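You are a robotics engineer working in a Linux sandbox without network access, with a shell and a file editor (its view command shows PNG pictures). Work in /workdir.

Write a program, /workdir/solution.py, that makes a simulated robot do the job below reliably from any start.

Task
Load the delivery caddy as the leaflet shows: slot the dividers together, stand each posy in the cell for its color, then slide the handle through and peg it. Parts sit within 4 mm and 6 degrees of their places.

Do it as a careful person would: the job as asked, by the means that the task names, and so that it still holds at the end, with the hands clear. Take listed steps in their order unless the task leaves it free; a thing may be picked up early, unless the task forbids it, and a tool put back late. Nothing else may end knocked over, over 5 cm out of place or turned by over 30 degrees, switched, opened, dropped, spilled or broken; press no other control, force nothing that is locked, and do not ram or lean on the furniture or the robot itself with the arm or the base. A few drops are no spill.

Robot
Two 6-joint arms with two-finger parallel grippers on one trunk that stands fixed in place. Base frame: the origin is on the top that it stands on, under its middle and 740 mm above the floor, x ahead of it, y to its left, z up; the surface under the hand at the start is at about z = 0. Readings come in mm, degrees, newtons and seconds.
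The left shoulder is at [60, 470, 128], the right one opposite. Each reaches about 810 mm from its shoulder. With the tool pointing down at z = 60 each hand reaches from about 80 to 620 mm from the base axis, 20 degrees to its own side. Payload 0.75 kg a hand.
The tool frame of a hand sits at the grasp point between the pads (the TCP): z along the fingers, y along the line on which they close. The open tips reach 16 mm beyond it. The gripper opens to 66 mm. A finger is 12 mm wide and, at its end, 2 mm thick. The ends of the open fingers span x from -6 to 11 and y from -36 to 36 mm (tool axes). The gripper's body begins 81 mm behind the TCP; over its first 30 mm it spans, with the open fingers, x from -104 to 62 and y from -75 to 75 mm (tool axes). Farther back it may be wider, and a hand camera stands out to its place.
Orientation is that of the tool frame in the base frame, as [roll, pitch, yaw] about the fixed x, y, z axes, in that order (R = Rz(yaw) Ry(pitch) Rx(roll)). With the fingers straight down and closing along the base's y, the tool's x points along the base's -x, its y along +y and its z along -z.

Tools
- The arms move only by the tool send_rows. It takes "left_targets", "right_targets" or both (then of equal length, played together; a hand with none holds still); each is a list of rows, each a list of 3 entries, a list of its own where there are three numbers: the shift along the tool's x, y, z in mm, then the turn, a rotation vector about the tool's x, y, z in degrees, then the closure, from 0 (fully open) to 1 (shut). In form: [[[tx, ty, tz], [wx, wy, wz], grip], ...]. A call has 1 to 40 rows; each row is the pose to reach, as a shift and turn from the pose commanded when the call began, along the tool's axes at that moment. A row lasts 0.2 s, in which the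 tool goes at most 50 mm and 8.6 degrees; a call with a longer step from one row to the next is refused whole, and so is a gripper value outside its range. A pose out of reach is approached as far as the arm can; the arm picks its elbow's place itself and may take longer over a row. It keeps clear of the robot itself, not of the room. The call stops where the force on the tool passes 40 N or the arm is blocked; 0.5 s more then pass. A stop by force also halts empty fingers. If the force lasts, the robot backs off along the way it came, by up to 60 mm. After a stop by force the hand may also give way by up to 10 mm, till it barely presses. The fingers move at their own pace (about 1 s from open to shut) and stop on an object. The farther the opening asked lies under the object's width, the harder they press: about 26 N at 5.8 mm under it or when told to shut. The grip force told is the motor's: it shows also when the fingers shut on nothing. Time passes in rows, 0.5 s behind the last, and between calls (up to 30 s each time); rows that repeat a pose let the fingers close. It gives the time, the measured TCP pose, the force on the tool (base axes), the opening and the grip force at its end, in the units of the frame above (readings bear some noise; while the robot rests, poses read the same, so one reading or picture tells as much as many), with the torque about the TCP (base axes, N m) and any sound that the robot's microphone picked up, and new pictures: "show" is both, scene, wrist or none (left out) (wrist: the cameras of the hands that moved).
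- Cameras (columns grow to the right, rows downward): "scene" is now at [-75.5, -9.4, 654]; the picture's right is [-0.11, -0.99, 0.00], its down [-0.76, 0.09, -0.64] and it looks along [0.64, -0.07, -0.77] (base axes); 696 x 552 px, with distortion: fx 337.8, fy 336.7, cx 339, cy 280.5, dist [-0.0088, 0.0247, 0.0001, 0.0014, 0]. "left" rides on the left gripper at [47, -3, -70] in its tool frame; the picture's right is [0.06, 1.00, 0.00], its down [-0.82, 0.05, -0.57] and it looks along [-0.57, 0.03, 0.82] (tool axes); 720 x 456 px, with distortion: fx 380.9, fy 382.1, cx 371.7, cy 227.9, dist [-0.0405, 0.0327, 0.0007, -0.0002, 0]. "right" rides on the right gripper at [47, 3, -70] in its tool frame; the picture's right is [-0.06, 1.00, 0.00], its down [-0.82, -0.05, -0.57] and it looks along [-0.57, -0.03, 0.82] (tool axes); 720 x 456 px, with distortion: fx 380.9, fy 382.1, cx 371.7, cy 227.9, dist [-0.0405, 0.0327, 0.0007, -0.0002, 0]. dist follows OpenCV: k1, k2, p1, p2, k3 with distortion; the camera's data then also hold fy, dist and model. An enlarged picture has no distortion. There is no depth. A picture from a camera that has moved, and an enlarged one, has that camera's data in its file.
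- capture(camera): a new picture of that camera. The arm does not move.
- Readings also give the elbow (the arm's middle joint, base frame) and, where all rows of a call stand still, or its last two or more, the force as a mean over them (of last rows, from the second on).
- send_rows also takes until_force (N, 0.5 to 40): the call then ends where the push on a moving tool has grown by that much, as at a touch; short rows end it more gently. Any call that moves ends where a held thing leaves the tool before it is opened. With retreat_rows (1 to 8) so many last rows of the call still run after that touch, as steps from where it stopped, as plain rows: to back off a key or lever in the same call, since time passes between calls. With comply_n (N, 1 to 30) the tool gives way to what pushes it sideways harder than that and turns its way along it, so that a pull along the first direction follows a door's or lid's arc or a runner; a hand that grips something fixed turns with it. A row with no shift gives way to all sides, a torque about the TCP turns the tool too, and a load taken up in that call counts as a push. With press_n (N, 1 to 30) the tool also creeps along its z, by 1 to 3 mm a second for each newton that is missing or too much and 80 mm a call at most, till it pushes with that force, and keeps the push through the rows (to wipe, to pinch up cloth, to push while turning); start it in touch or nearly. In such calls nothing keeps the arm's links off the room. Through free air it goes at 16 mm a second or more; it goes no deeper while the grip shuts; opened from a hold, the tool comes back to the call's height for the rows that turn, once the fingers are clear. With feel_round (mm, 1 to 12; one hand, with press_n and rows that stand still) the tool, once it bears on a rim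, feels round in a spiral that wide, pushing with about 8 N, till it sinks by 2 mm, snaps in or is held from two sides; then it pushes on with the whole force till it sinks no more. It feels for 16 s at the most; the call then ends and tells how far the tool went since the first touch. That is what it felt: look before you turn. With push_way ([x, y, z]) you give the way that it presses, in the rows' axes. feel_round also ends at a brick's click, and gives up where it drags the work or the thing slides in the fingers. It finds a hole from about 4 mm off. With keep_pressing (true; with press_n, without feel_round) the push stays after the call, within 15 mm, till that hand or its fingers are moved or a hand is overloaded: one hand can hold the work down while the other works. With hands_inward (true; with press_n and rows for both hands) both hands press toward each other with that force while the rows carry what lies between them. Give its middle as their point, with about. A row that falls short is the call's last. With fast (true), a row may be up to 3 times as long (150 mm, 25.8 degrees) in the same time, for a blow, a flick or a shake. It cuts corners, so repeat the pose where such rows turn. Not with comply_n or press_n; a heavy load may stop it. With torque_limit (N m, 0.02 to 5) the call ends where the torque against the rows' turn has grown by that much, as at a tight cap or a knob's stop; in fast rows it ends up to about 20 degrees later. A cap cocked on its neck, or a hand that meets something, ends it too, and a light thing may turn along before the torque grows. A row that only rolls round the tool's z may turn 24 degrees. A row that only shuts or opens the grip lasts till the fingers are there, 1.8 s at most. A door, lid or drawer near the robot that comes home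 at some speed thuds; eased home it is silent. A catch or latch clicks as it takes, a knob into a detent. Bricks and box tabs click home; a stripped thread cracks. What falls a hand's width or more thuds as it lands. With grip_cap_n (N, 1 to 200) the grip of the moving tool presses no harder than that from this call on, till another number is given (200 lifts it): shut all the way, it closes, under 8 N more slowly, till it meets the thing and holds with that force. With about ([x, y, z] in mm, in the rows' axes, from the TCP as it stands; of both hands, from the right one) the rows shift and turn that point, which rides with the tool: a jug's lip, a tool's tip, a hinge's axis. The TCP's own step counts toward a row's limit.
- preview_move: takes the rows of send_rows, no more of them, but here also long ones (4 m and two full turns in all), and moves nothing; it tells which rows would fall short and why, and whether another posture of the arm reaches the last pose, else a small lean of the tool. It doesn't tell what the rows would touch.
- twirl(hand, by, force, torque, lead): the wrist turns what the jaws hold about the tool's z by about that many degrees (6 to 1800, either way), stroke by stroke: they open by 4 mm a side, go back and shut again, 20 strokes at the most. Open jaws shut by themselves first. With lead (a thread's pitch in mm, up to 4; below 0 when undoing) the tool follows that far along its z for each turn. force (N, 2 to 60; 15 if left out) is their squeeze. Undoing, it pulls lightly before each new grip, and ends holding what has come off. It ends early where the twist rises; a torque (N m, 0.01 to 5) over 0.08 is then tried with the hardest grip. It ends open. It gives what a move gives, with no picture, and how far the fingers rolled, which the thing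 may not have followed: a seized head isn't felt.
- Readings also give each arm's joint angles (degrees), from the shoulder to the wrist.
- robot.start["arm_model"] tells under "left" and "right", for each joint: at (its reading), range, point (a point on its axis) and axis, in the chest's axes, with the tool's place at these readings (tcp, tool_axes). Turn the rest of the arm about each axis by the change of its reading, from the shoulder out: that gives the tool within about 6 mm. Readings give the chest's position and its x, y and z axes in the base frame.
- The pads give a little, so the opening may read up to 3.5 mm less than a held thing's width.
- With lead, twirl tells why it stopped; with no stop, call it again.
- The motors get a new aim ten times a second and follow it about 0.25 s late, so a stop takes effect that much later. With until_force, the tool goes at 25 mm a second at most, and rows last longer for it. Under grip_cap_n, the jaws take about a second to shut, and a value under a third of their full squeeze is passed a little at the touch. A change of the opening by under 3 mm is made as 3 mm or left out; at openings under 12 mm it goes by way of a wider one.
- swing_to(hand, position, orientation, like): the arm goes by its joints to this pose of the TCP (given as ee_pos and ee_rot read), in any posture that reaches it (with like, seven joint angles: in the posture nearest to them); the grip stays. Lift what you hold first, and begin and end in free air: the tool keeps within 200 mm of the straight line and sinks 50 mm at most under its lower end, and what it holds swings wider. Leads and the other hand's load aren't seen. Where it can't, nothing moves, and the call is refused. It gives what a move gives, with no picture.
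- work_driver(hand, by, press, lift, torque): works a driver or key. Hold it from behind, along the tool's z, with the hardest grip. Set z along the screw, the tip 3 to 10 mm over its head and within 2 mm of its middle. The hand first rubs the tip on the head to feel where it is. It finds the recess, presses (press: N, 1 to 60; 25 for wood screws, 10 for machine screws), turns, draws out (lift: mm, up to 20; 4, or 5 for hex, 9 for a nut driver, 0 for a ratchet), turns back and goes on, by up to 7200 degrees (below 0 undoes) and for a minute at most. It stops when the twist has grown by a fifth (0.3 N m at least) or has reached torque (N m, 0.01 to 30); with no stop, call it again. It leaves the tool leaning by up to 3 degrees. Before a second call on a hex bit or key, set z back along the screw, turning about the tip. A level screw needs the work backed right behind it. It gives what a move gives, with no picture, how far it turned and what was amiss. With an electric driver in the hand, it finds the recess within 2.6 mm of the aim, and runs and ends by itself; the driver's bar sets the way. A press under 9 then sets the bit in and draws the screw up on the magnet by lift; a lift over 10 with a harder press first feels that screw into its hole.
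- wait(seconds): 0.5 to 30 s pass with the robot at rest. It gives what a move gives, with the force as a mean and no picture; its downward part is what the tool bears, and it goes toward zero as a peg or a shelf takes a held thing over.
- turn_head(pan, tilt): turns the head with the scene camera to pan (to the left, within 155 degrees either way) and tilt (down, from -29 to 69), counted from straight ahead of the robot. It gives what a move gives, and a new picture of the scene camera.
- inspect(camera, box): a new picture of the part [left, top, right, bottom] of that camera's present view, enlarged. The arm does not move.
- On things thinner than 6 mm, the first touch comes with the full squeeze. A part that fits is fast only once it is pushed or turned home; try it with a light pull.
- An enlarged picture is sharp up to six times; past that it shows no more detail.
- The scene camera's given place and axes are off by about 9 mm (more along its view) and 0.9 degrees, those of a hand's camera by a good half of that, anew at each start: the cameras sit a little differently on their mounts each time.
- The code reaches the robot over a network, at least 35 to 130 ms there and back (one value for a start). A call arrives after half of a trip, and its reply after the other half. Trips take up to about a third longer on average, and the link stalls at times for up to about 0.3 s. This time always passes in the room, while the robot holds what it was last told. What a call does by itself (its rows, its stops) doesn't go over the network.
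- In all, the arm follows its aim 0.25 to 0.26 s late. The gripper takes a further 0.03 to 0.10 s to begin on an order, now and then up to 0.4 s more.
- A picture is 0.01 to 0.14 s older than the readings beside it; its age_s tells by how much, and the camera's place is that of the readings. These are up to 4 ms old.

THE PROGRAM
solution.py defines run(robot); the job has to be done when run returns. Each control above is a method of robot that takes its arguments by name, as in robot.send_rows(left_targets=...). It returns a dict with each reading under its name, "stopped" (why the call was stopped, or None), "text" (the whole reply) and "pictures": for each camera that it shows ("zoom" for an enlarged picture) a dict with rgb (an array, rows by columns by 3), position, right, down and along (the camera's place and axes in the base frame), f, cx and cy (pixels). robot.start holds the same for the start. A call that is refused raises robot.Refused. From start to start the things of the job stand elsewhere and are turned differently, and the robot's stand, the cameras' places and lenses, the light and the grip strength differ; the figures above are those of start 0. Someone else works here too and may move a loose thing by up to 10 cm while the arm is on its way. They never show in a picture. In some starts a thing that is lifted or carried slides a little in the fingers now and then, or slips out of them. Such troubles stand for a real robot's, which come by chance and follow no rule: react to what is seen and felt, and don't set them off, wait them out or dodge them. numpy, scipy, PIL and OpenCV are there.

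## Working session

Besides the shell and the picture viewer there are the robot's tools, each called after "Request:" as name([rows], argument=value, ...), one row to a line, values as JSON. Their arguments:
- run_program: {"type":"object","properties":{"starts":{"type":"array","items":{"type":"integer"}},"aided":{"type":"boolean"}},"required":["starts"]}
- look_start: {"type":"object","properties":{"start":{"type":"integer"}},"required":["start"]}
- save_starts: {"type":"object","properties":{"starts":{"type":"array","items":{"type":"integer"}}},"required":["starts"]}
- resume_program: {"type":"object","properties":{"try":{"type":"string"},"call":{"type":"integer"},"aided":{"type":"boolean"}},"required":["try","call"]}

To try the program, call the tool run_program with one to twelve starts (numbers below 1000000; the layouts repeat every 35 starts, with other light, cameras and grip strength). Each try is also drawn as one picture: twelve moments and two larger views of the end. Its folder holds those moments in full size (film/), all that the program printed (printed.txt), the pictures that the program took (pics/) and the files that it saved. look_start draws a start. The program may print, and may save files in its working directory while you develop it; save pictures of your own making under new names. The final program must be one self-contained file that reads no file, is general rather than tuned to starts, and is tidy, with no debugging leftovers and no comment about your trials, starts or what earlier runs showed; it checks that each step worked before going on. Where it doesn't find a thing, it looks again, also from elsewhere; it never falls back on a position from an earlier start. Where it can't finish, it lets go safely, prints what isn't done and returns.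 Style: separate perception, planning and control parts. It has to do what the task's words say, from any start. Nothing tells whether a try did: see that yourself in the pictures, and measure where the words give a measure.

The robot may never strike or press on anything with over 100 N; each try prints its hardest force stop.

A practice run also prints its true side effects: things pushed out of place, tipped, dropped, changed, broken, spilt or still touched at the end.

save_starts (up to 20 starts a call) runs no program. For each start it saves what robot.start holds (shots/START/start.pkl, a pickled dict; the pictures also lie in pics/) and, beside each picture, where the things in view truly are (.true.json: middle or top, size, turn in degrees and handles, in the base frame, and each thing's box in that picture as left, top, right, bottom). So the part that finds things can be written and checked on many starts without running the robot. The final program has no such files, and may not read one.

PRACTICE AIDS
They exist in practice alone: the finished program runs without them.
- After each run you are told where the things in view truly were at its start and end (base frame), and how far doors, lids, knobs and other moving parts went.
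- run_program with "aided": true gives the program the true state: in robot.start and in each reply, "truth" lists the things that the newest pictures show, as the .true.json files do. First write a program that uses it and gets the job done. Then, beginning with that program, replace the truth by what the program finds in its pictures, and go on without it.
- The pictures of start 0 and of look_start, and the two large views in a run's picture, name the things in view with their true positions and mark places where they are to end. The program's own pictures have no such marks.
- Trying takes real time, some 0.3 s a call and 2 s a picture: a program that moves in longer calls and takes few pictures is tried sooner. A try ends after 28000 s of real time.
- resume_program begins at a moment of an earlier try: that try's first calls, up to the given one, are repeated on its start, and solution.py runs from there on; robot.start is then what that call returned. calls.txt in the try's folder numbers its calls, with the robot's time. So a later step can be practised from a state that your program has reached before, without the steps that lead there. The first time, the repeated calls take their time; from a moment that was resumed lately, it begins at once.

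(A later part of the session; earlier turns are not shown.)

View /workdir/runs/047_start2049/film.png

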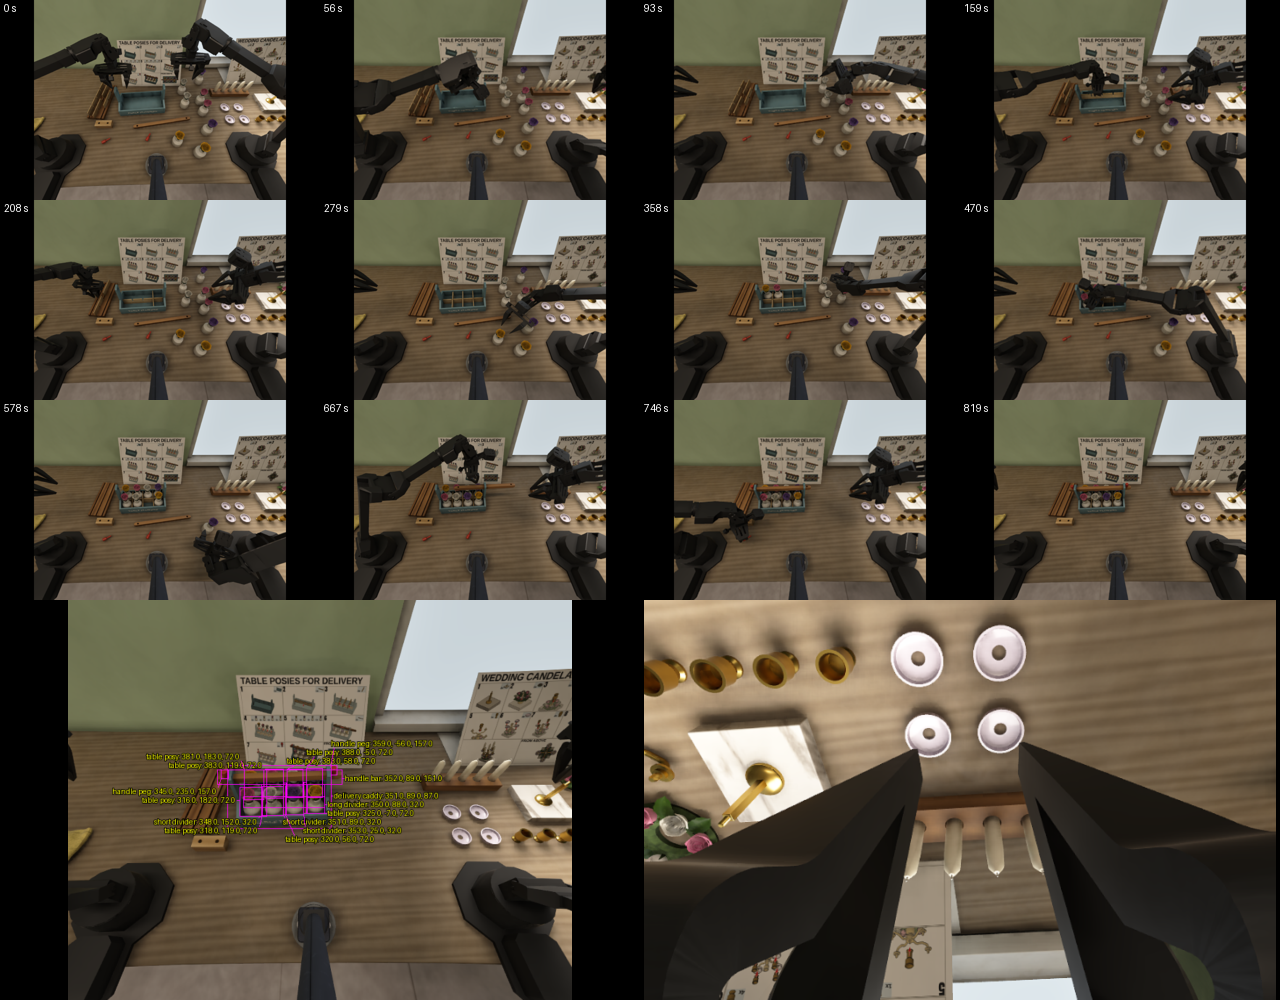

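```bash
cd /workdir; cat dev/src/i_job.py
```

```text
# ======================================================================================
# The job
# ======================================================================================
class Jammed(Setback):
    """A thing does not go on into its seat."""


class Job:
    """Works through the steps, checking each, and looks again when one goes wrong."""

    SETBACKS = 7                # borne in one step before giving up
    SIGHTINGS = 7               # of the caddy, to calibrate an arm

    def __init__(self, robot):
        self.rig = Rig(robot)
        self.arms = list(self.rig.arms.values())
        self.scene = Scene(self.rig)
        self.planner = Planner(self.rig, self.scene)
        self.placed = {}        # the thing of each step that is done, by the step's name
        self.block_shifted = False

    # Getting about and looking round

    def travel(self, arm, goal):
        if norm(arm.q - goal) < 2 and norm(arm.pose[:3, 3] - arm.model.tool(goal)[:3, 3]) < 6:
            return
        if self.scene.is_threaded(arm.held):
            self.release(arm)
        if not arm.in_step:
            arm.resynchronise()
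        arm.travel(self.planner.route(arm, goal))

    def stand_by(self, arm, busy=()):
        """Takes the arm to its own side, from where its camera watches the caddy."""
        self.travel(arm, self.planner.lookout(arm, busy))

    def park(self):
        for arm in sorted(self.arms, key=lambda a: -a.model.side * a.pose[1, 3]):
            above = arm.model.joints(np.array([shift(z * Z) @ arm.pose for z in (120, 80, 40)]))
            for q in above[np.isfinite(strain(above)) & (arm.pose[2, 3] < 170)][:1]:
                self.travel(arm, q)
            self.travel(arm, arm.model.joints(arm.model.parked))

    def first_look(self):
        self.park()
        for pan, tilt in ((0, 56), (0, 48), (20, 56), (-20, 56)):
            self.rig.aim_head(pan, tilt)
            with suppress(Astray):
                return self.scene.survey()
        raise Astray("the caddy is not in sight")

    def look_for(self, wanted):
        """Looks at the whole table, then from near by with the hands' cameras, till the test is met."""
        self.park()
        self.scene.survey()
        if wanted():
            return
        for arm, q in self.planner.searching_postures():
            other = self.rig.other(arm)
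            self.travel(other, other.model.joints(other.model.parked))
            self.travel(arm, q)
            self.scene.seek([Search(self.rig.look(arm.hand))])
            if wanted():
                return
        raise Astray("a part is nowhere to be seen")

    def calibrate(self, arm):
        """Looks at the caddy from the postures that tell most about the arm's errors."""
        calibration, caddy = Calibration(arm.model), self.scene.caddy
        postures = self.planner.viewpoints(arm, caddy.position + 50 * Z, (240, 400))
        for _ in range(min(2 * self.SIGHTINGS, len(postures))):
            doubts = calibration.doubt(postures)
            best = np.argmax(np.log1p((doubts / calibration.MODEL_NOISE) ** 2).sum(1) - norm(postures - arm.q, axis=1) / 400)
            self.travel(arm, postures[best])
            arm.rest()
            view = self.rig.look(arm.hand)
            spread = np.clip(1.5 * doubts[best], (2, 2, 2, 0.6, 0.6, 0.6), (14, 14, 14, 3.5, 3.5, 3.5))
            fit = camera_from_caddy(view, caddy, spread, self.scene.others(caddy))
            if fit.good(0.7, 250):
                calibration.add(view, fit)
            if len(calibration.sightings) == self.SIGHTINGS:
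                break
            postures = np.delete(postures, best, axis=0)
        self.stand_by(arm)
        if self.scene.check_caddy() > 1.5:
            raise Astray("the caddy has been moved")
        if len(calibration.sightings) < self.SIGHTINGS or np.median(norm(calibration.misfits(), axis=1)) > 4:
            raise Astray(f"the {arm.hand} hand's camera does not find the caddy")

    # Handling a thing

    def approach(self, thing, arm, grip, width):
        """Brings the open hand up to a grip, measuring the thing anew on the way."""
        arm.open_on_the_way(open_for(width))
        arm.standoff = standoff(thing, grip)
        self.travel(arm, arm.model.joints(thing.pose @ grip @ shift(-arm.standoff * Z)))
        self.scene.check_before_grasp(arm, thing)
        self.scene.glance()
        arm.glide(thing.pose @ grip @ shift((22 - arm.standoff) * Z))

    def grasp(self, thing, arm, grip, width):
        try:
            if width == TAB_WIDTH:
                arm.settle(thing.pose @ grip @ shift(-8 * Z), 0.5, [(PAD_X, 0, 16)], tries=8)
            arm.settle(thing.pose @ grip, 1.2, [(PAD_X, 0, 9)], tries=5)
            arm.set_opening(0, grip_cap_n=GRIPS[thing.kind].force)
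            if not max(1.2, width - 4.5) < arm.opening < width + 6:
                self.scene.forget(thing)
                raise Astray(f"the fingers missed the {thing}")
        except Setback:
            self.release(arm)
            raise
        hold = inv(arm.pose) @ thing.pose
        arm.held, arm.hold = thing, shift(-apply(hold @ grip, (PAD_X, 0, 9))[1] * Y) @ hold

    def pick(self, thing, arm, grip, width):
        self.approach(thing, arm, grip, width)
        self.grasp(thing, arm, grip, width)
        thing.taken_from, thing.carrier = thing.pose, None
        arm.glide(self.planner.lift(thing) @ arm.pose)

    def scoop(self, divider, arm, grip, sweep, upright):
        """Stands a leaning divider up on its lower edge and picks it up."""
        self.approach(divider, arm, grip, SCOOP_WIDTH)
        arm.settle(shift(18 * Z) @ divider.pose @ grip, 1.0, [(PAD_X, 0, 9)], tries=5)
        for tool in [grip, *sweep[:-1]]:
            arm.glide(divider.pose @ tool, step=5, learn=False)
        divider.pose = divider.pose @ upright
        self.grasp(divider, arm, inv(upright) @ sweep[-1], 4)
        arm.glide(self.planner.lift(divider) @ arm.pose)

    def release(self, arm):
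        arm.held = None
        arm.set_opening(max(open_for(arm.opening + 1) * (arm.closure == 1), arm.opening))
        arm.glide(arm.pose @ shift(-arm.standoff * Z))

    def lay(self, arm, pose):
        self.travel(arm, arm.model.joints(shift(35 * Z) @ pose @ inv(arm.hold)))
        with suppress(Unseen):
            self.scene.check_in_hand(arm)
        arm.glide(shift(8 * Z) @ pose @ inv(arm.hold))
        arm.glide(shift(-0.5 * Z) @ pose @ inv(arm.hold), step=4, learn=False)
        self.release(arm)

    def hand_over(self, arm, pose, pick):
        self.travel(arm, arm.model.joints(pose @ inv(arm.hold)))
        self.scene.check_in_hand(arm)
        self.approach(arm.held, *pick)
        self.grasp(arm.held, *pick)
        self.release(arm)

    def aim(self, arm, stage):
        return self.scene.caddy.pose @ stage.pose @ inv(arm.hold)

    def advance(self, arm, stage, way):
        """Takes the held thing to a stage of its way in, and makes sure that it has got there."""
        def lag():
            return (self.aim(arm, stage) - arm.pose)[:3, 3] @ way

        caddy_before = self.scene.caddy.position
        arm.glide(self.aim(arm, stage), step=8, learn=bool(stage.tolerance))
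        for radius in (2.0, 3.5):
            if lag() > 4.5:
                arm.wiggle(self.aim(arm, stage), way, radius)
        if stage.look and lag() <= 4.5:
            self.scene.check_in_hand(arm)
            if norm(self.scene.caddy.position - caddy_before) > 9 or lag() > 8:
                raise Jammed(f"the {arm.held} pushes against the caddy")
            if not stage.tolerance:
                arm.glide(self.aim(arm, stage), learn=False)
        elif lag() > 4.5:
            raise Jammed(f"the {arm.held} does not go in")
        if stage.tolerance:
            arm.settle(self.aim(arm, stage), stage.tolerance, apply(arm.hold, arm.held.shape.corners), tries=7)

    def insert(self, step, arm, stages):
        thing, planned = arm.held, self.aim(arm, stages[0])
        if not self.scene.is_threaded(thing):
            self.travel(arm, arm.model.joints(planned))
        self.scene.check_in_hand(arm)
        if norm(twist_of(inv(planned) @ self.aim(arm, stages[0]))) > 8:
            return      # it has slid in the fingers, so the way in is planned anew
        arm.glide(self.aim(arm, stages[0]))
        way = self.scene.caddy.pose[:3, :3] @ unit((stages[-1].pose - stages[0].pose)[:3, 3])
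        passed = []
        try:
            for stage in stages[1:]:
                passed.append(arm.pose)
                self.advance(arm, stage, way)
        except Setback:
            if arm.held:
                for pose in passed[::-1]:
                    arm.glide(pose, learn=False)
                raise
            # It has slipped out on its way in: the bar stays where it is, the others drop into their seats.
            thing.pose = (arm.pose if step is HANDLE else self.aim(arm, stages[-1])) @ arm.hold
        self.release(arm)
        if step is HANDLE and norm(thing.position - (self.scene.caddy.pose @ step.seat)[:3, 3]) > 10:
            return self.scene.check_balance()
        thing.carrier, thing.seat, self.placed[step.name] = self.scene.caddy, stages[-1].pose, thing
        self.review([other for other in STEPS if other is step or (step.kind == "peg" and other is HANDLE)])

    # The steps

    def review(self, steps):
        """Measures the things of these steps; a step whose thing is out of place is undone."""
        steps = [step for step in steps if step.name in self.placed]
        views = self.scene.caddy_views([self.placed[step.name] for step in steps])
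        amiss = [step.name for step in steps if not self.scene.check_seat(views, self.placed[step.name], step)]
        self.placed = {name: thing for name, thing in self.placed.items() if name not in amiss}
        if amiss:
            raise Setback(f"{amiss[0]} is not in its place")

    def make_move(self, step, things, directly=True):
        """Makes the best next move that brings one of the things nearer to the step's seat."""
        ways = ways_in(step, self.scene.threaded_bar())
        plans = [(*self.planner.next_move(thing, ways, directly), thing) for thing in things]
        _, move, thing = min(plans, key=lambda plan: plan[0])
        if move is None:
            self.put_back()
            raise Setback(f"no way was found to bring the {thing} to its place")
        self.carry_out(step, thing, move)

    def carry_out(self, step, thing, move):
        self.stand_by(self.rig.other(move.arm), self.planner.busy_parts(thing, move))
        if isinstance(move, Pick):
            self.pick(thing, *move)
        elif isinstance(move, Scoop):
            self.scoop(thing, *move)
        elif isinstance(move, Lay):
            self.lay(*move)
        elif isinstance(move, HandOver):
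            self.hand_over(*move)
        else:
            self.insert(step, *move)

    def spare(self, step, how_many=1):
        """The things that could serve for the step, looked for if need be."""
        def enough():
            return self.scene.caddy.pose is not None and len(self.scene.spare(step)) >= how_many

        if not enough():
            self.look_for(enough)
        return self.scene.spare(step)

    def candidates(self, step):
        """The things to choose from for the step. One that is lodged above the table has to go first."""
        spare = self.spare(step)
        lodged = [t for t in spare if t.taken_from is not None and t.corners[:, 2].min() > 5]
        seat = (self.scene.caddy.pose @ step.seat)[:3, 3]
        return sorted(lodged, key=lambda t: norm(t.position - seat))[:1] or spare

    def make_room(self):
        """Shifts the peg block, once at most, if it keeps the fingers from a peg."""
        block = self.scene.peg_block
        for peg in self.scene.spare(STEPS[-1]):
            if block.pose is not None and not self.block_shifted and not self.rig.held():
                for move in self.planner.room_for(peg, block):
                    self.block_shifted = isinstance(move, Lay)
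                    self.carry_out(None, block, move)

    def free_pegs(self):
        """Lays aside pegs that the handle's ends would put out of the hands' reach."""
        pegs = self.spare(STEPS[-1], sum(step.kind == "peg" for step in self.undone()))
        ends = apply(self.scene.caddy.pose, [BAR_HALF * X, -BAR_HALF * X])
        for peg in sorted(pegs, key=lambda peg: peg not in self.rig.held()):
            if not self.rig.held() and norm(ends - peg.position, axis=1).min() < 100:
                self.make_move(STEPS[-1], [peg], directly=False)
            if peg in self.rig.held():
                self.make_move(STEPS[-1], [peg], directly=False)

    def place(self, step):
        if self.scene.peg_block in self.rig.held():
            self.put_back()
        if step.kind in ("bar", "peg"):
            self.make_room()
        if step is HANDLE:
            self.free_pegs()
        for _ in range(10):
            self.make_move(step, self.rig.held() or self.candidates(step))
            if step.name in self.placed:
                return
        raise Setback(f"{step.name} gets no nearer to its place")

    def put_back(self):
        for arm in self.arms:
            if self.scene.is_threaded(arm.held):
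                self.release(arm)
            elif arm.held:
                self.lay(arm, self.planner.resting_place(arm))

    def recover(self, thoroughly):
        """Frees a hand that has lost its thing, and brings the picture of the scene up to date."""
        for arm in self.arms:
            if (arm.closure == 1 and not arm.held) or self.scene.is_threaded(arm.held):
                self.release(arm)
        self.scene.update([self.rig.look(hand) for hand in HANDS] + [self.rig.panorama()])
        if thoroughly or self.scene.lost():
            self.look_for(lambda: self.scene.caddy.pose is not None)

    def persist(self, action, *arguments):
        """Tries the action till it works, looking round after each setback; after three, with a fresh grip."""
        for attempt in range(self.SETBACKS):
            try:
                if attempt:
                    self.recover(thoroughly=attempt % 2 == 0)
                if attempt == 3:
                    self.put_back()
                return action(*arguments)
            except Setback as setback:
                print(f"Setback: {setback}.")
        raise Setback("too many setbacks")

    def undone(self):
        return [step for step in STEPS if step.name not in self.placed]

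    def next_step(self):
        """Does the first step that is not done, and after the last of a kind checks all of that kind."""
        for step in self.undone()[:1]:
            self.place(step)
            if step.kind in ("posy", "peg") and all(other.kind != step.kind for other in self.undone()):
                for arm in self.arms:
                    self.stand_by(arm)
                self.review([other for other in STEPS if other.kind == step.kind])

    def work(self):
        self.first_look()
        for arm in self.arms:
            self.persist(self.calibrate, arm)
        for _ in range(2 * len(STEPS)):
            self.persist(self.next_step)


def run(robot):
    job = Job(robot)
    try:
        job.work()
    except Setback as setback:
        print(f"Giving up: {setback}.")
        with suppress(Setback):
            job.put_back()
    with suppress(Setback):
        job.park()
    print("Not done: " + ", ".join(step.name for step in job.undone()) if job.undone() else "The caddy is loaded.")
```

```bash
cd /workdir; cat dev/src/h_control.py dev/src/b_kit.py
```

```text
# ======================================================================================
# Control
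# ======================================================================================
class Stopped(Setback):
    """The robot ended a call early."""


class Arm:
    """Drives one arm along joint paths, allowing for the friction and the sag of its joints."""

    ROW_SHIFT, ROW_TURN, ROWS = 49.0, 8.5, 40
    BEARING = 20.0              # a force, in newtons, that is more than the joints' friction

    def __init__(self, rig, hand):
        self.rig, self.hand = rig, hand
        self.command = self.read_pose()
        self.model = ArmModel(hand, inv(self.command) @ told_pose(rig.robot.start["pictures"][hand]))
        self.closure = 0.0
        self.load = np.zeros(6)         # lasting part of the command's offset, per joint
        self.wander = np.zeros(6)       # passing part
        self.held, self.hold = None, None   # the thing in the fingers and its pose in the tool's frame
        self.standoff = 0.0             # how far the hand backs away from that thing
        self.stops = []                 # joint readings at which the arm did not get on
        self.in_step = False            # whether self.command is known to be the robot's own

    def read_pose(self):
        pose = shift(self.rig.readings[self.hand + "_ee_pos"])
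        pose[:3, :3] = Rotation.from_euler("xyz", self.rig.readings[self.hand + "_ee_rot"], degrees=True).as_matrix()
        return pose

    @property
    def q(self):
        coarse = np.delete(self.rig.readings[self.hand + "_joint angles"], 2)
        fine = self.model.solve(self.read_pose())
        return 0.7 * fine + 0.3 * coarse if np.all(np.abs(fine - coarse) < 1) else coarse

    @property
    def pose(self):
        return self.model.tool(self.q)

    @property
    def opening(self):
        return self.rig.readings[self.hand + "_opening"]

    def parts(self):
        return self.model.parts(self.q, self.opening)

    def send(self, commands, **options):
        """Plays commanded poses as rows, dividing steps that are too long for one."""
        poses = []
        for before, after in zip([self.command] + list(commands), commands):
            step = twist_of(inv(before) @ after)
            n = int(max(norm(step[:3]) / self.ROW_SHIFT, norm(step[3:]) / self.ROW_TURN)) + 1
            poses += list(between(before, after, np.arange(1, n + 1) / n))
        for first in range(0, len(poses), self.ROWS):
            part = np.array(poses[first:first + self.ROWS])
            rows = [[t[:3].tolist(), t[3:].tolist(), self.closure] for t in twist_of(inv(self.command) @ part).round(4)]
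            reply = self.rig.call("send_rows", **{self.hand + "_targets": rows}, **options)
            self.command = part[-1]
            stopped = reply["stopped"] or ("out of reach" if "out of reach" in reply["text"] else None)
            if stopped:
                self.rig.call("wait", seconds=0.6)      # fingers that have lost their thing take that long to shut
                self.command, self.in_step = self.model.chain(self.q + self.model.friction(self.q)[0])[2], False
            if self.held and self.opening < 1.2:
                thing, self.held = self.held, None
                thing.pose = None
                raise Stopped(f"the {thing} slipped out of the {self.hand} hand")
            if stopped:
                self.stops.append(self.q)
                raise Stopped(f"the {self.hand} arm stopped: {stopped}")

    def resynchronise(self):
        """Gives the arm an absolute command where it is; only in free air."""
        self.command = self.model.chain(self.q + self.model.friction(self.q)[0])[2]
        self.rig.call("swing_to", hand=self.hand, position=self.command[:3, 3].tolist(),
                      orientation=Rotation.from_matrix(self.command[:3, :3]).as_euler("xyz", degrees=True).tolist(),
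                      like=list(self.rig.readings[self.hand + "_joint angles"]))
        self.in_step = True

    def follow(self, path, rest=0, learn=True):
        """Moves through joint readings, one a row. Each joint is commanded at the edge of its
        friction band on the side that it goes to; what is left over at the end is learnt."""
        start, path = self.q, np.atleast_2d(path)
        if np.isnan(path).any():
            raise Setback(f"a pose is out of the {self.hand} arm's reach")
        way = np.clip(np.diff(np.vstack([start, path]), axis=0) / 0.04, -1, 1)
        middle, half = self.model.friction(path)
        wander = np.outer(0.88 ** np.arange(1, len(path) + 1), self.wander)
        commands = list(self.model.chain(path + middle + way * half + self.load + wander)[2])
        self.wander = wander[-1]
        self.send(commands + commands[-1:] * rest)
        if learn:
            short = np.clip(path[-1] - self.q, -1.5, 1.5)
            self.wander = self.wander + 0.7 * short
            self.load = np.clip(self.load + 0.08 * short, -0.6, 0.6)

    def travel(self, legs):
        """Goes along the legs of a route, easing into and out of each; slowly where the arm is stretched out."""
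        rows = []
        for leg in legs:
            tools = self.model.tool(leg)
            steps = twist_of(inv(tools[:-1]) @ tools[1:])
            pace = np.maximum(norm(steps[:, :3], axis=1) / 38, norm(steps[:, 3:], axis=1) / 7.5) * (1.3 if self.held else 1)
            pace *= np.interp(leg[1:, 2], (35, 50), (2.5, 1))
            done = np.r_[0, np.cumsum(pace + 1e-9)]
            speed = np.convolve(np.ones(int(done[-1]) + 1), (0.25, 0.4, 0.25, 0.08, 0.02))
            rows += list(np.array([np.interp(np.cumsum(speed) / speed.sum() * done[-1], done, q) for q in leg.T]).T)
        self.follow(rows)

    def glide(self, pose, step=12.0, spin=5.0, rest=0, learn=True):
        """Moves the tool straight to the pose; slowly near the shoulder, where the arm is stiff."""
        gap = twist_of(inv(self.pose) @ pose)
        step = min(step, max(2.5, (norm(pose[:2, 3] - self.model.shoulder[:2]) / 85) ** 2))
        n = int(max(norm(gap[:3]) / step, norm(gap[3:]) / spin)) + 1
        self.follow(self.model.joints(between(self.pose, pose, np.arange(1, n + 1) / n)), rest, learn)

    def settle(self, pose, tolerance, points, tries):
        """Corrects till the points of the tool's frame are within the tolerance of where the pose
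        has them, or till the hand bears on something."""
        for _ in range(tries):
            off = np.abs(apply(self.pose, points) - apply(pose, points)).max()
            if off <= tolerance and norm(turn_of(inv(self.pose) @ pose)) < 1.2:
                return
            self.glide(pose)
            if norm(self.rig.readings[self.hand + "_wrist_force"]) > self.BEARING:
                return

    def wiggle(self, pose, way, radius):
        """Circles round the pose, across the way, so that what the hand pushes can find its opening."""
        across = np.linalg.svd([way])[2][1:]
        angles, radii = np.arange(17) * np.pi / 4, radius * np.interp(np.arange(17), (0, 5, 14, 16), (0.4, 1, 1, 0))
        offsets = radii[:, None] * np.c_[np.cos(angles), np.sin(angles)] @ across
        self.follow(self.model.joints(np.array([shift(offset) @ pose for offset in offsets])), learn=False)

    def rest(self):
        self.send([self.command])

    def open_on_the_way(self, opening):
        self.closure = float(np.clip(1 - opening / FULL_OPENING, 0, 1))

    def set_opening(self, opening, **options):
        self.open_on_the_way(opening)
        self.send([self.command] * 2, **options)


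class Rig:
    """The robot: its latest readings, its arms and its cameras."""

    def __init__(self, robot):
        self.robot, self.readings = robot, robot.start
        self.arms = {hand: Arm(self, hand) for hand in HANDS}
        self.scene_mount = np.eye(4)
        self.lenses = {name: View(p, told_pose(p)) for name, p in robot.start["pictures"].items()}

    def call(self, name, **arguments):
        try:
            reply = getattr(self.robot, name)(**arguments)
        except self.robot.Refused as refusal:
            raise Setback(f"the robot refused: {refusal}") from refusal
        if "left_ee_pos" in reply:
            self.readings = reply
            for arm in self.arms.values():
                if arm.held:
                    arm.held.pose = arm.pose @ arm.hold
        return reply

    def held(self):
        return [arm.held for arm in self.arms.values() if arm.held]

    def other(self, arm):
        return next(a for a in self.arms.values() if a is not arm)

    def place_view(self, camera, view):
        """Gives the view its true pose and marks what the robot hides in it."""
        if camera == "scene":
            view.pose = view.told @ self.scene_mount
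        else:
            model = self.arms[camera].model
            view.pose = model.tool(model.joints_of_picture(view.told)) @ model.camera
        return view

    def fixtures(self):
        return [Thing("pole", np.eye(4), shape=CAMERA_POLE)] + [arm.model.foot() for arm in self.arms.values()]

    def mask_robot(self, view):
        parts = self.fixtures()
        for arm in self.arms.values():
            for part in arm.parts():
                near = norm(part.position - view.eye) < 120
                if part.kind == "finger" and arm.held and not near:
                    view.fingers.append(part)
                elif part.kind != "hand" or not near:
                    parts.append(part)
        for part in parts:
            distance = max(norm(part.position - view.eye), 60)
            for piece in part.shape.pieces:
                view.cover(apply(part.pose, piece), (1.5 if distance < 150 else 3) * view.focal[0] / distance, view.blind)
        return view

    def lens(self, camera, q=None):
        """A view that tells where the camera sees things now, or would with its arm at these joints."""
        lens, arm = self.lenses[camera], self.arms.get(camera)
        lens.pose = arm.model.tool(arm.q if q is None else q) @ arm.model.camera if arm else lens.told @ self.scene_mount
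        return lens

    def look(self, camera, points=None, border=12.0):
        """A picture from the camera; with points, enlarged to them and a border (mm) round them."""
        lens = self.lens(camera)
        picture = None
        if points is not None and lens.depth(points).min() > 20:
            pixels, rim = lens.project(points), border * lens.focal[0] / lens.depth(points).mean()
            low, high = np.clip(pixels.min(0) - rim, 0, lens.size), np.clip(pixels.max(0) + rim, 0, lens.size)
            part = max(((high - low) / lens.size).max(), 1 / 6 if camera == "scene" else 1 / 3)
            if part < 0.85:
                low = np.clip((low + high - part * lens.size) / 2, 0, (1 - part) * lens.size)
                box = np.rint(np.r_[low, low + part * lens.size]).astype(int).tolist()
                picture = self.call("inspect", camera=camera, box=box)["pictures"]["zoom"]
        if picture is None:
            picture = self.call("capture", camera=camera)["pictures"][camera]
        return self.mask_robot(self.place_view(camera, View(picture, None)))

    def panorama(self, columns=3, rows=2):
        """One sharp view of the whole working area, joined from enlarged pictures."""
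        lens = self.lens("scene")
        area = lens.project([(x, y, z) for x, reach, z in ((-40, 380, 0), (130, 600, 0), (700, 600, 200)) for y in (reach, -reach)])
        low, high = np.clip(area.min(0), 0, lens.size), np.clip(area.max(0), 0, lens.size)
        tile = lens.size * ((high - low) / (columns, rows) / lens.size).max() * 1.06
        corners = itertools.product(np.linspace(low[0], high[0] - tile[0], columns), np.linspace(low[1], high[1] - tile[1], rows))
        pictures = [self.call("inspect", camera="scene", box=np.rint(np.r_[c, c + tile]).astype(int).tolist())["pictures"]["zoom"]
                    for c in corners]
        f = 900.0
        cx, cy = (lens.centre - low - 4) * f / lens.focal
        size = ((high - low - 8) * f / lens.focal).astype(int)
        rgb = np.zeros((*size[::-1], 3), np.uint8)
        for p in pictures:
            k = f / p["f"]
            warp = np.array([[k, 0, cx - 0.5 - k * (p["cx"] - 0.5)], [0, k, cy - 0.5 - k * (p["cy"] - 0.5)]])
            part = cv2.warpAffine(np.asarray(p["rgb"]), warp, size, flags=cv2.INTER_CUBIC, borderMode=cv2.BORDER_REPLICATE)
            inside = cv2.warpAffine(np.ones(np.shape(p["rgb"])[:2], np.uint8), warp, size, flags=cv2.INTER_NEAREST) > 0
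            shared = inside & rgb.any(2)
            gain = (rgb[shared].sum(0) + 1.0) / (part[shared].sum(0) + 1.0)
            rgb[inside] = np.clip(part[inside] * gain + 0.5, 0, 255)
        return self.mask_robot(self.place_view("scene", View({**pictures[0], "rgb": rgb, "f": f, "cx": cx, "cy": cy}, None)))

    def aim_head(self, pan, tilt):
        picture = self.call("turn_head", pan=pan, tilt=tilt)["pictures"]["scene"]
        self.lenses["scene"] = View(picture, told_pose(picture))


# ======================================================================================
# The kit. The caddy's frame has x along it to the robot's right and y across it, away.
# ======================================================================================
FLOOR = 10.0                    # top of the caddy's floor
RIM = 57.0                      # top of its long walls
POST_INNER, POST_OUTER, POST_TOP = 126.0, 136.0, 174.0
EYE = 131.0                     # from the caddy's middle to that of a post's eye
WEDGED = 8.5                    # the angle by which the bar can tip in one eye
PITCH = 63.0                    # from one short divider to the next
ROW = 31.5                      # from the long divider to the middle of a cell
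HANDLE_HEIGHT = 152.0
DIVIDER_HEIGHT, TAB_WIDTH = 44.0, 59.0      # a tab runs from a notch to the next, or to the end
BAR_HALF, PEG_HOLE = 168.0, 146.0
SHANK = 26.0
POSY_HEIGHT = 124.0


def caddy_shape():
    edges, pieces, blocks = [], [cuboid(-136, 136, -70, 70, 0, FLOOR)], [block(-136, 136, -70, 70, 0, FLOOR)]
    outline = [(70, 2), (70, RIM), (20, 77), (20, 168), (14, POST_TOP)]
    eye = 9.75
    low, high = HANDLE_HEIGHT - eye, HANDLE_HEIGHT + eye
    for s in (1, -1):
        a, b = s * POST_INNER, s * POST_OUTER
        edges += prism_edges(prism(mirrored(outline), 0, a, b)) + prism_edges(cuboid(a, b, -eye, eye, low, high))
        pieces += [prism(mirrored(outline[:3]), 0, a, b), prism(mirrored([(20, high)] + outline[3:]), 0, a, b),
                   cuboid(a, b, -20, 20, 50, low), cuboid(a, b, eye, 20, 50, 168), cuboid(a, b, -eye, -20, 50, 168),
                   cuboid(-136, 136, s * 62, s * 70, 0, RIM - 0.5)]
        edges += [((-126, s * y, z), (126, s * y, z)) for y, z in ((70, 2), (70, RIM - 0.5), (62, RIM - 0.5), (62, FLOOR))]
        edges += [((a, -62, FLOOR), (a, 62, FLOOR))] + [((a, y, FLOOR), (a, y, RIM)) for y in (62, -62)]
        blocks += [block(a, b, -20, 20, 0, POST_TOP), block(a, b, -70, 70, 0, 66), block(a, b, -45, 45, 0, 77),
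                   block(-136, 136, s * 62, s * 70, 0, RIM)]
    return Shape(edges, pieces, blocks)


def divider_shape(half, notches, up):
    """Its frame is in the middle of the lower edge, x along it. Notches open upward or downward."""
    notched = [(x + dx, z) for x in notches
               for dx, z in ((-4.6, 44), (-2.6, 40), (-2.6, 22), (2.6, 22), (2.6, 40), (4.6, 44))]
    outline = [(x, z if up else 44 - z) for x, z in [(half, 0), (-half, 0), (-half, 44)] + notched + [(half, 44)]]
    cuts = [-half - 2.6] + list(notches) + [half + 2.6]
    pieces = [cuboid(a + 2.6, b - 2.6, -2, 2, 0, 44) for a, b in zip(cuts, cuts[1:])]
    pieces.append(cuboid(-half, half, -2, 2, 0 if up else 44, 22))
    balls = [(x, 0, z, 2) for x in np.linspace(2 - half, half - 2, int(half / 6)) for z in (2, 22, 42)]
    return Shape(prism_edges(prism(outline, 1, -2, 2)), pieces, [block(-half, half, -2, 2, 0, 44)], balls, 2.0)


def footing(pose):
    """For a divider's pose: the level frame on its lower edge with y the way it leans, and the angle of that lean."""
    foot, head = sorted(apply(pose, [0 * Z, DIVIDER_HEIGHT * Z]), key=lambda point: point[2])
    along = pose[:3, 0] * np.copysign(1, np.cross(pose[:3, 0], head - foot)[2])
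    return shift(foot) @ turn(heading(along) * Z), np.degrees(np.arccos(unit(head - foot)[2]))


def bar_shape():
    """Its frame is in its middle, x along it, z along the peg holes."""
    body, tips = (prism(mirrored([(r, -r), (r, r)]), 0, -x, x) for r, x in ((9, BAR_HALF - 9), (6, BAR_HALF)))
    edges = prism_edges(body)[8:] + prism_edges(tips)[:8] + list(zip(body, tips))
    for x, z in itertools.product((PEG_HOLE, -PEG_HOLE), (9, -9)):
        edges += ring_edges(circle(5.3, z) + x * X)
    balls = [(x, y, z, 3) for x in np.linspace(-165, 165, 25) for y in (6, -6) for z in (6, -6)]
    return Shape(edges, [np.vstack([body, tips])], [block(-BAR_HALF, BAR_HALF, -9, 9, -9, 9)], balls)


def peg_shape():
    """Its frame is under the head; the shank points along -z."""
    head, shank = [(7.9, 0), (7.9, 18.7), (6.4, 20)], [(2.1, -SHANK), (3.9, 5.4 - SHANK), (3.9, 0)]
    return TurnedShape([(0, -SHANK), *shank, *head, (0, 20)], head[:1], [head, shank],
                       [drum(8, 0, 20), drum(4, -SHANK, 0)],
                       [(0, 0, 12, 8), (0, 0, 8, 8), (0, 0, -6, 4), (0, 0, -14, 4), (0, 0, -22, 4)], 1.0)


def posy_shape():
    """Its frame is under the vase."""
    body, neck = [(25.5, 0), (26, 3), (26, 43.3), (14, 60.7)], [(14, 60.7), (14, 77.7)]
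    lip, rose = [(14, 77.7), (16, 82)], [(14, 82), (21, 100), (22, 114), (15, POSY_HEIGHT)]
    balls = [(0, 0, 27, 26), (0, 0, 66, 16), (0, 0, 103, 21)] + [(*p, 8) for z in (8, 37) for p in circle(18, z, 10)]
    return TurnedShape([(0, 0), *body, *lip, (0, 82)], lip[1:], [body, neck, lip, rose],
                       [drum(26, 0, 46), drum(19, 0, 54), drum(16, 0, 88), globe(21, 104)], balls, 2.0)


def rack_shape():
    """Its frame is on the table under its middle, x along the grooves."""
    rails = [(38.6, 49.5), (2.6, 33.4), (-33.4, -2.6), (-49.5, -38.6)]
    boxes = [(-135, 135, a, b, 6, 16) for a, b in rails] + [(-135, 135, -49.5, 49.5, 0, 6)]
    pieces = [cuboid(*box) for box in boxes]
    return Shape([e for p in pieces for e in prism_edges(p)], pieces, [block(*box) for box in boxes], spacing=5.0)


def peg_block_shape():
    box = (-45, 45, -17, 17, 0, 34)
    holes = [edge for x in (24, -24) for edge in ring_edges(circle(5, 34, 12) + x * X)]
    return Shape(prism_edges(cuboid(*box)) + holes, [cuboid(*box)], [block(*box)], fill(box, 5, 25))


SHAPES = {"caddy": caddy_shape(), "long divider": divider_shape(125.5, (-PITCH, 0, PITCH), True),
          "short divider": divider_shape(61.5, (0,), False), "bar": bar_shape(), "peg": peg_shape(),
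          "posy": posy_shape(), "rack": rack_shape(), "peg block": peg_block_shape()}
PACKING = [("long divider", shift(0, 36, 6))] + [("short divider", shift(x, y, 6)) for x, y in ((-75, 0), (75, 0), (0, -36))]

BACK_ROW = ("yellow", "pink", "white", "purple")        # from left to right, as on the leaflet
FRONT_ROW = ("pink", "white", "purple", "yellow")

Step = namedtuple("Step", "name kind colour seat")
HANDLE = Step("the handle", "bar", None, shift(0, 0, HANDLE_HEIGHT))
STEPS = (
    [Step("the long divider", "long divider", None, shift(0, 0, FLOOR))]
    + [Step(f"the {name} short divider", "short divider", None, flat_pose(x, 0, 90, FLOOR))
       for name, x in (("right", PITCH), ("middle", 0), ("left", -PITCH))]
    + [Step(f"the {colours[i]} posy of the {name} row", "posy", colours[i], shift((i - 1.5) * PITCH, y, FLOOR))
       for name, colours, y in (("back", BACK_ROW, ROW), ("front", FRONT_ROW, -ROW)) for i in (0, 1, 3, 2)]
    + [HANDLE]
    + [Step(f"the {name} peg", "peg", None, shift(x, 0, HANDLE_HEIGHT + 8.3))
       for name, x in (("left", -PEG_HOLE), ("right", PEG_HOLE))])


class Thing:
    """Something on the table or in a hand, with the pose in which it was last seen, if any."""

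    def __init__(self, kind, pose=None, colour=None, shape=None, carrier=None, seat=None):
        self.kind, self.pose, self.colour = kind, pose, colour
        self.shape = shape or SHAPES[kind]
        self.carrier, self.seat = carrier, seat     # the rack or caddy that it sits in, and its pose there
        self.taken_from = None                      # the pose in which it rested when it was last picked up

    @property
    def position(self):
        return self.pose[:3, 3]

    @property
    def corners(self):
        return apply(self.pose, self.shape.corners)

    def __str__(self):
        return f"{self.colour} {self.kind}" if self.colour else self.kind
```

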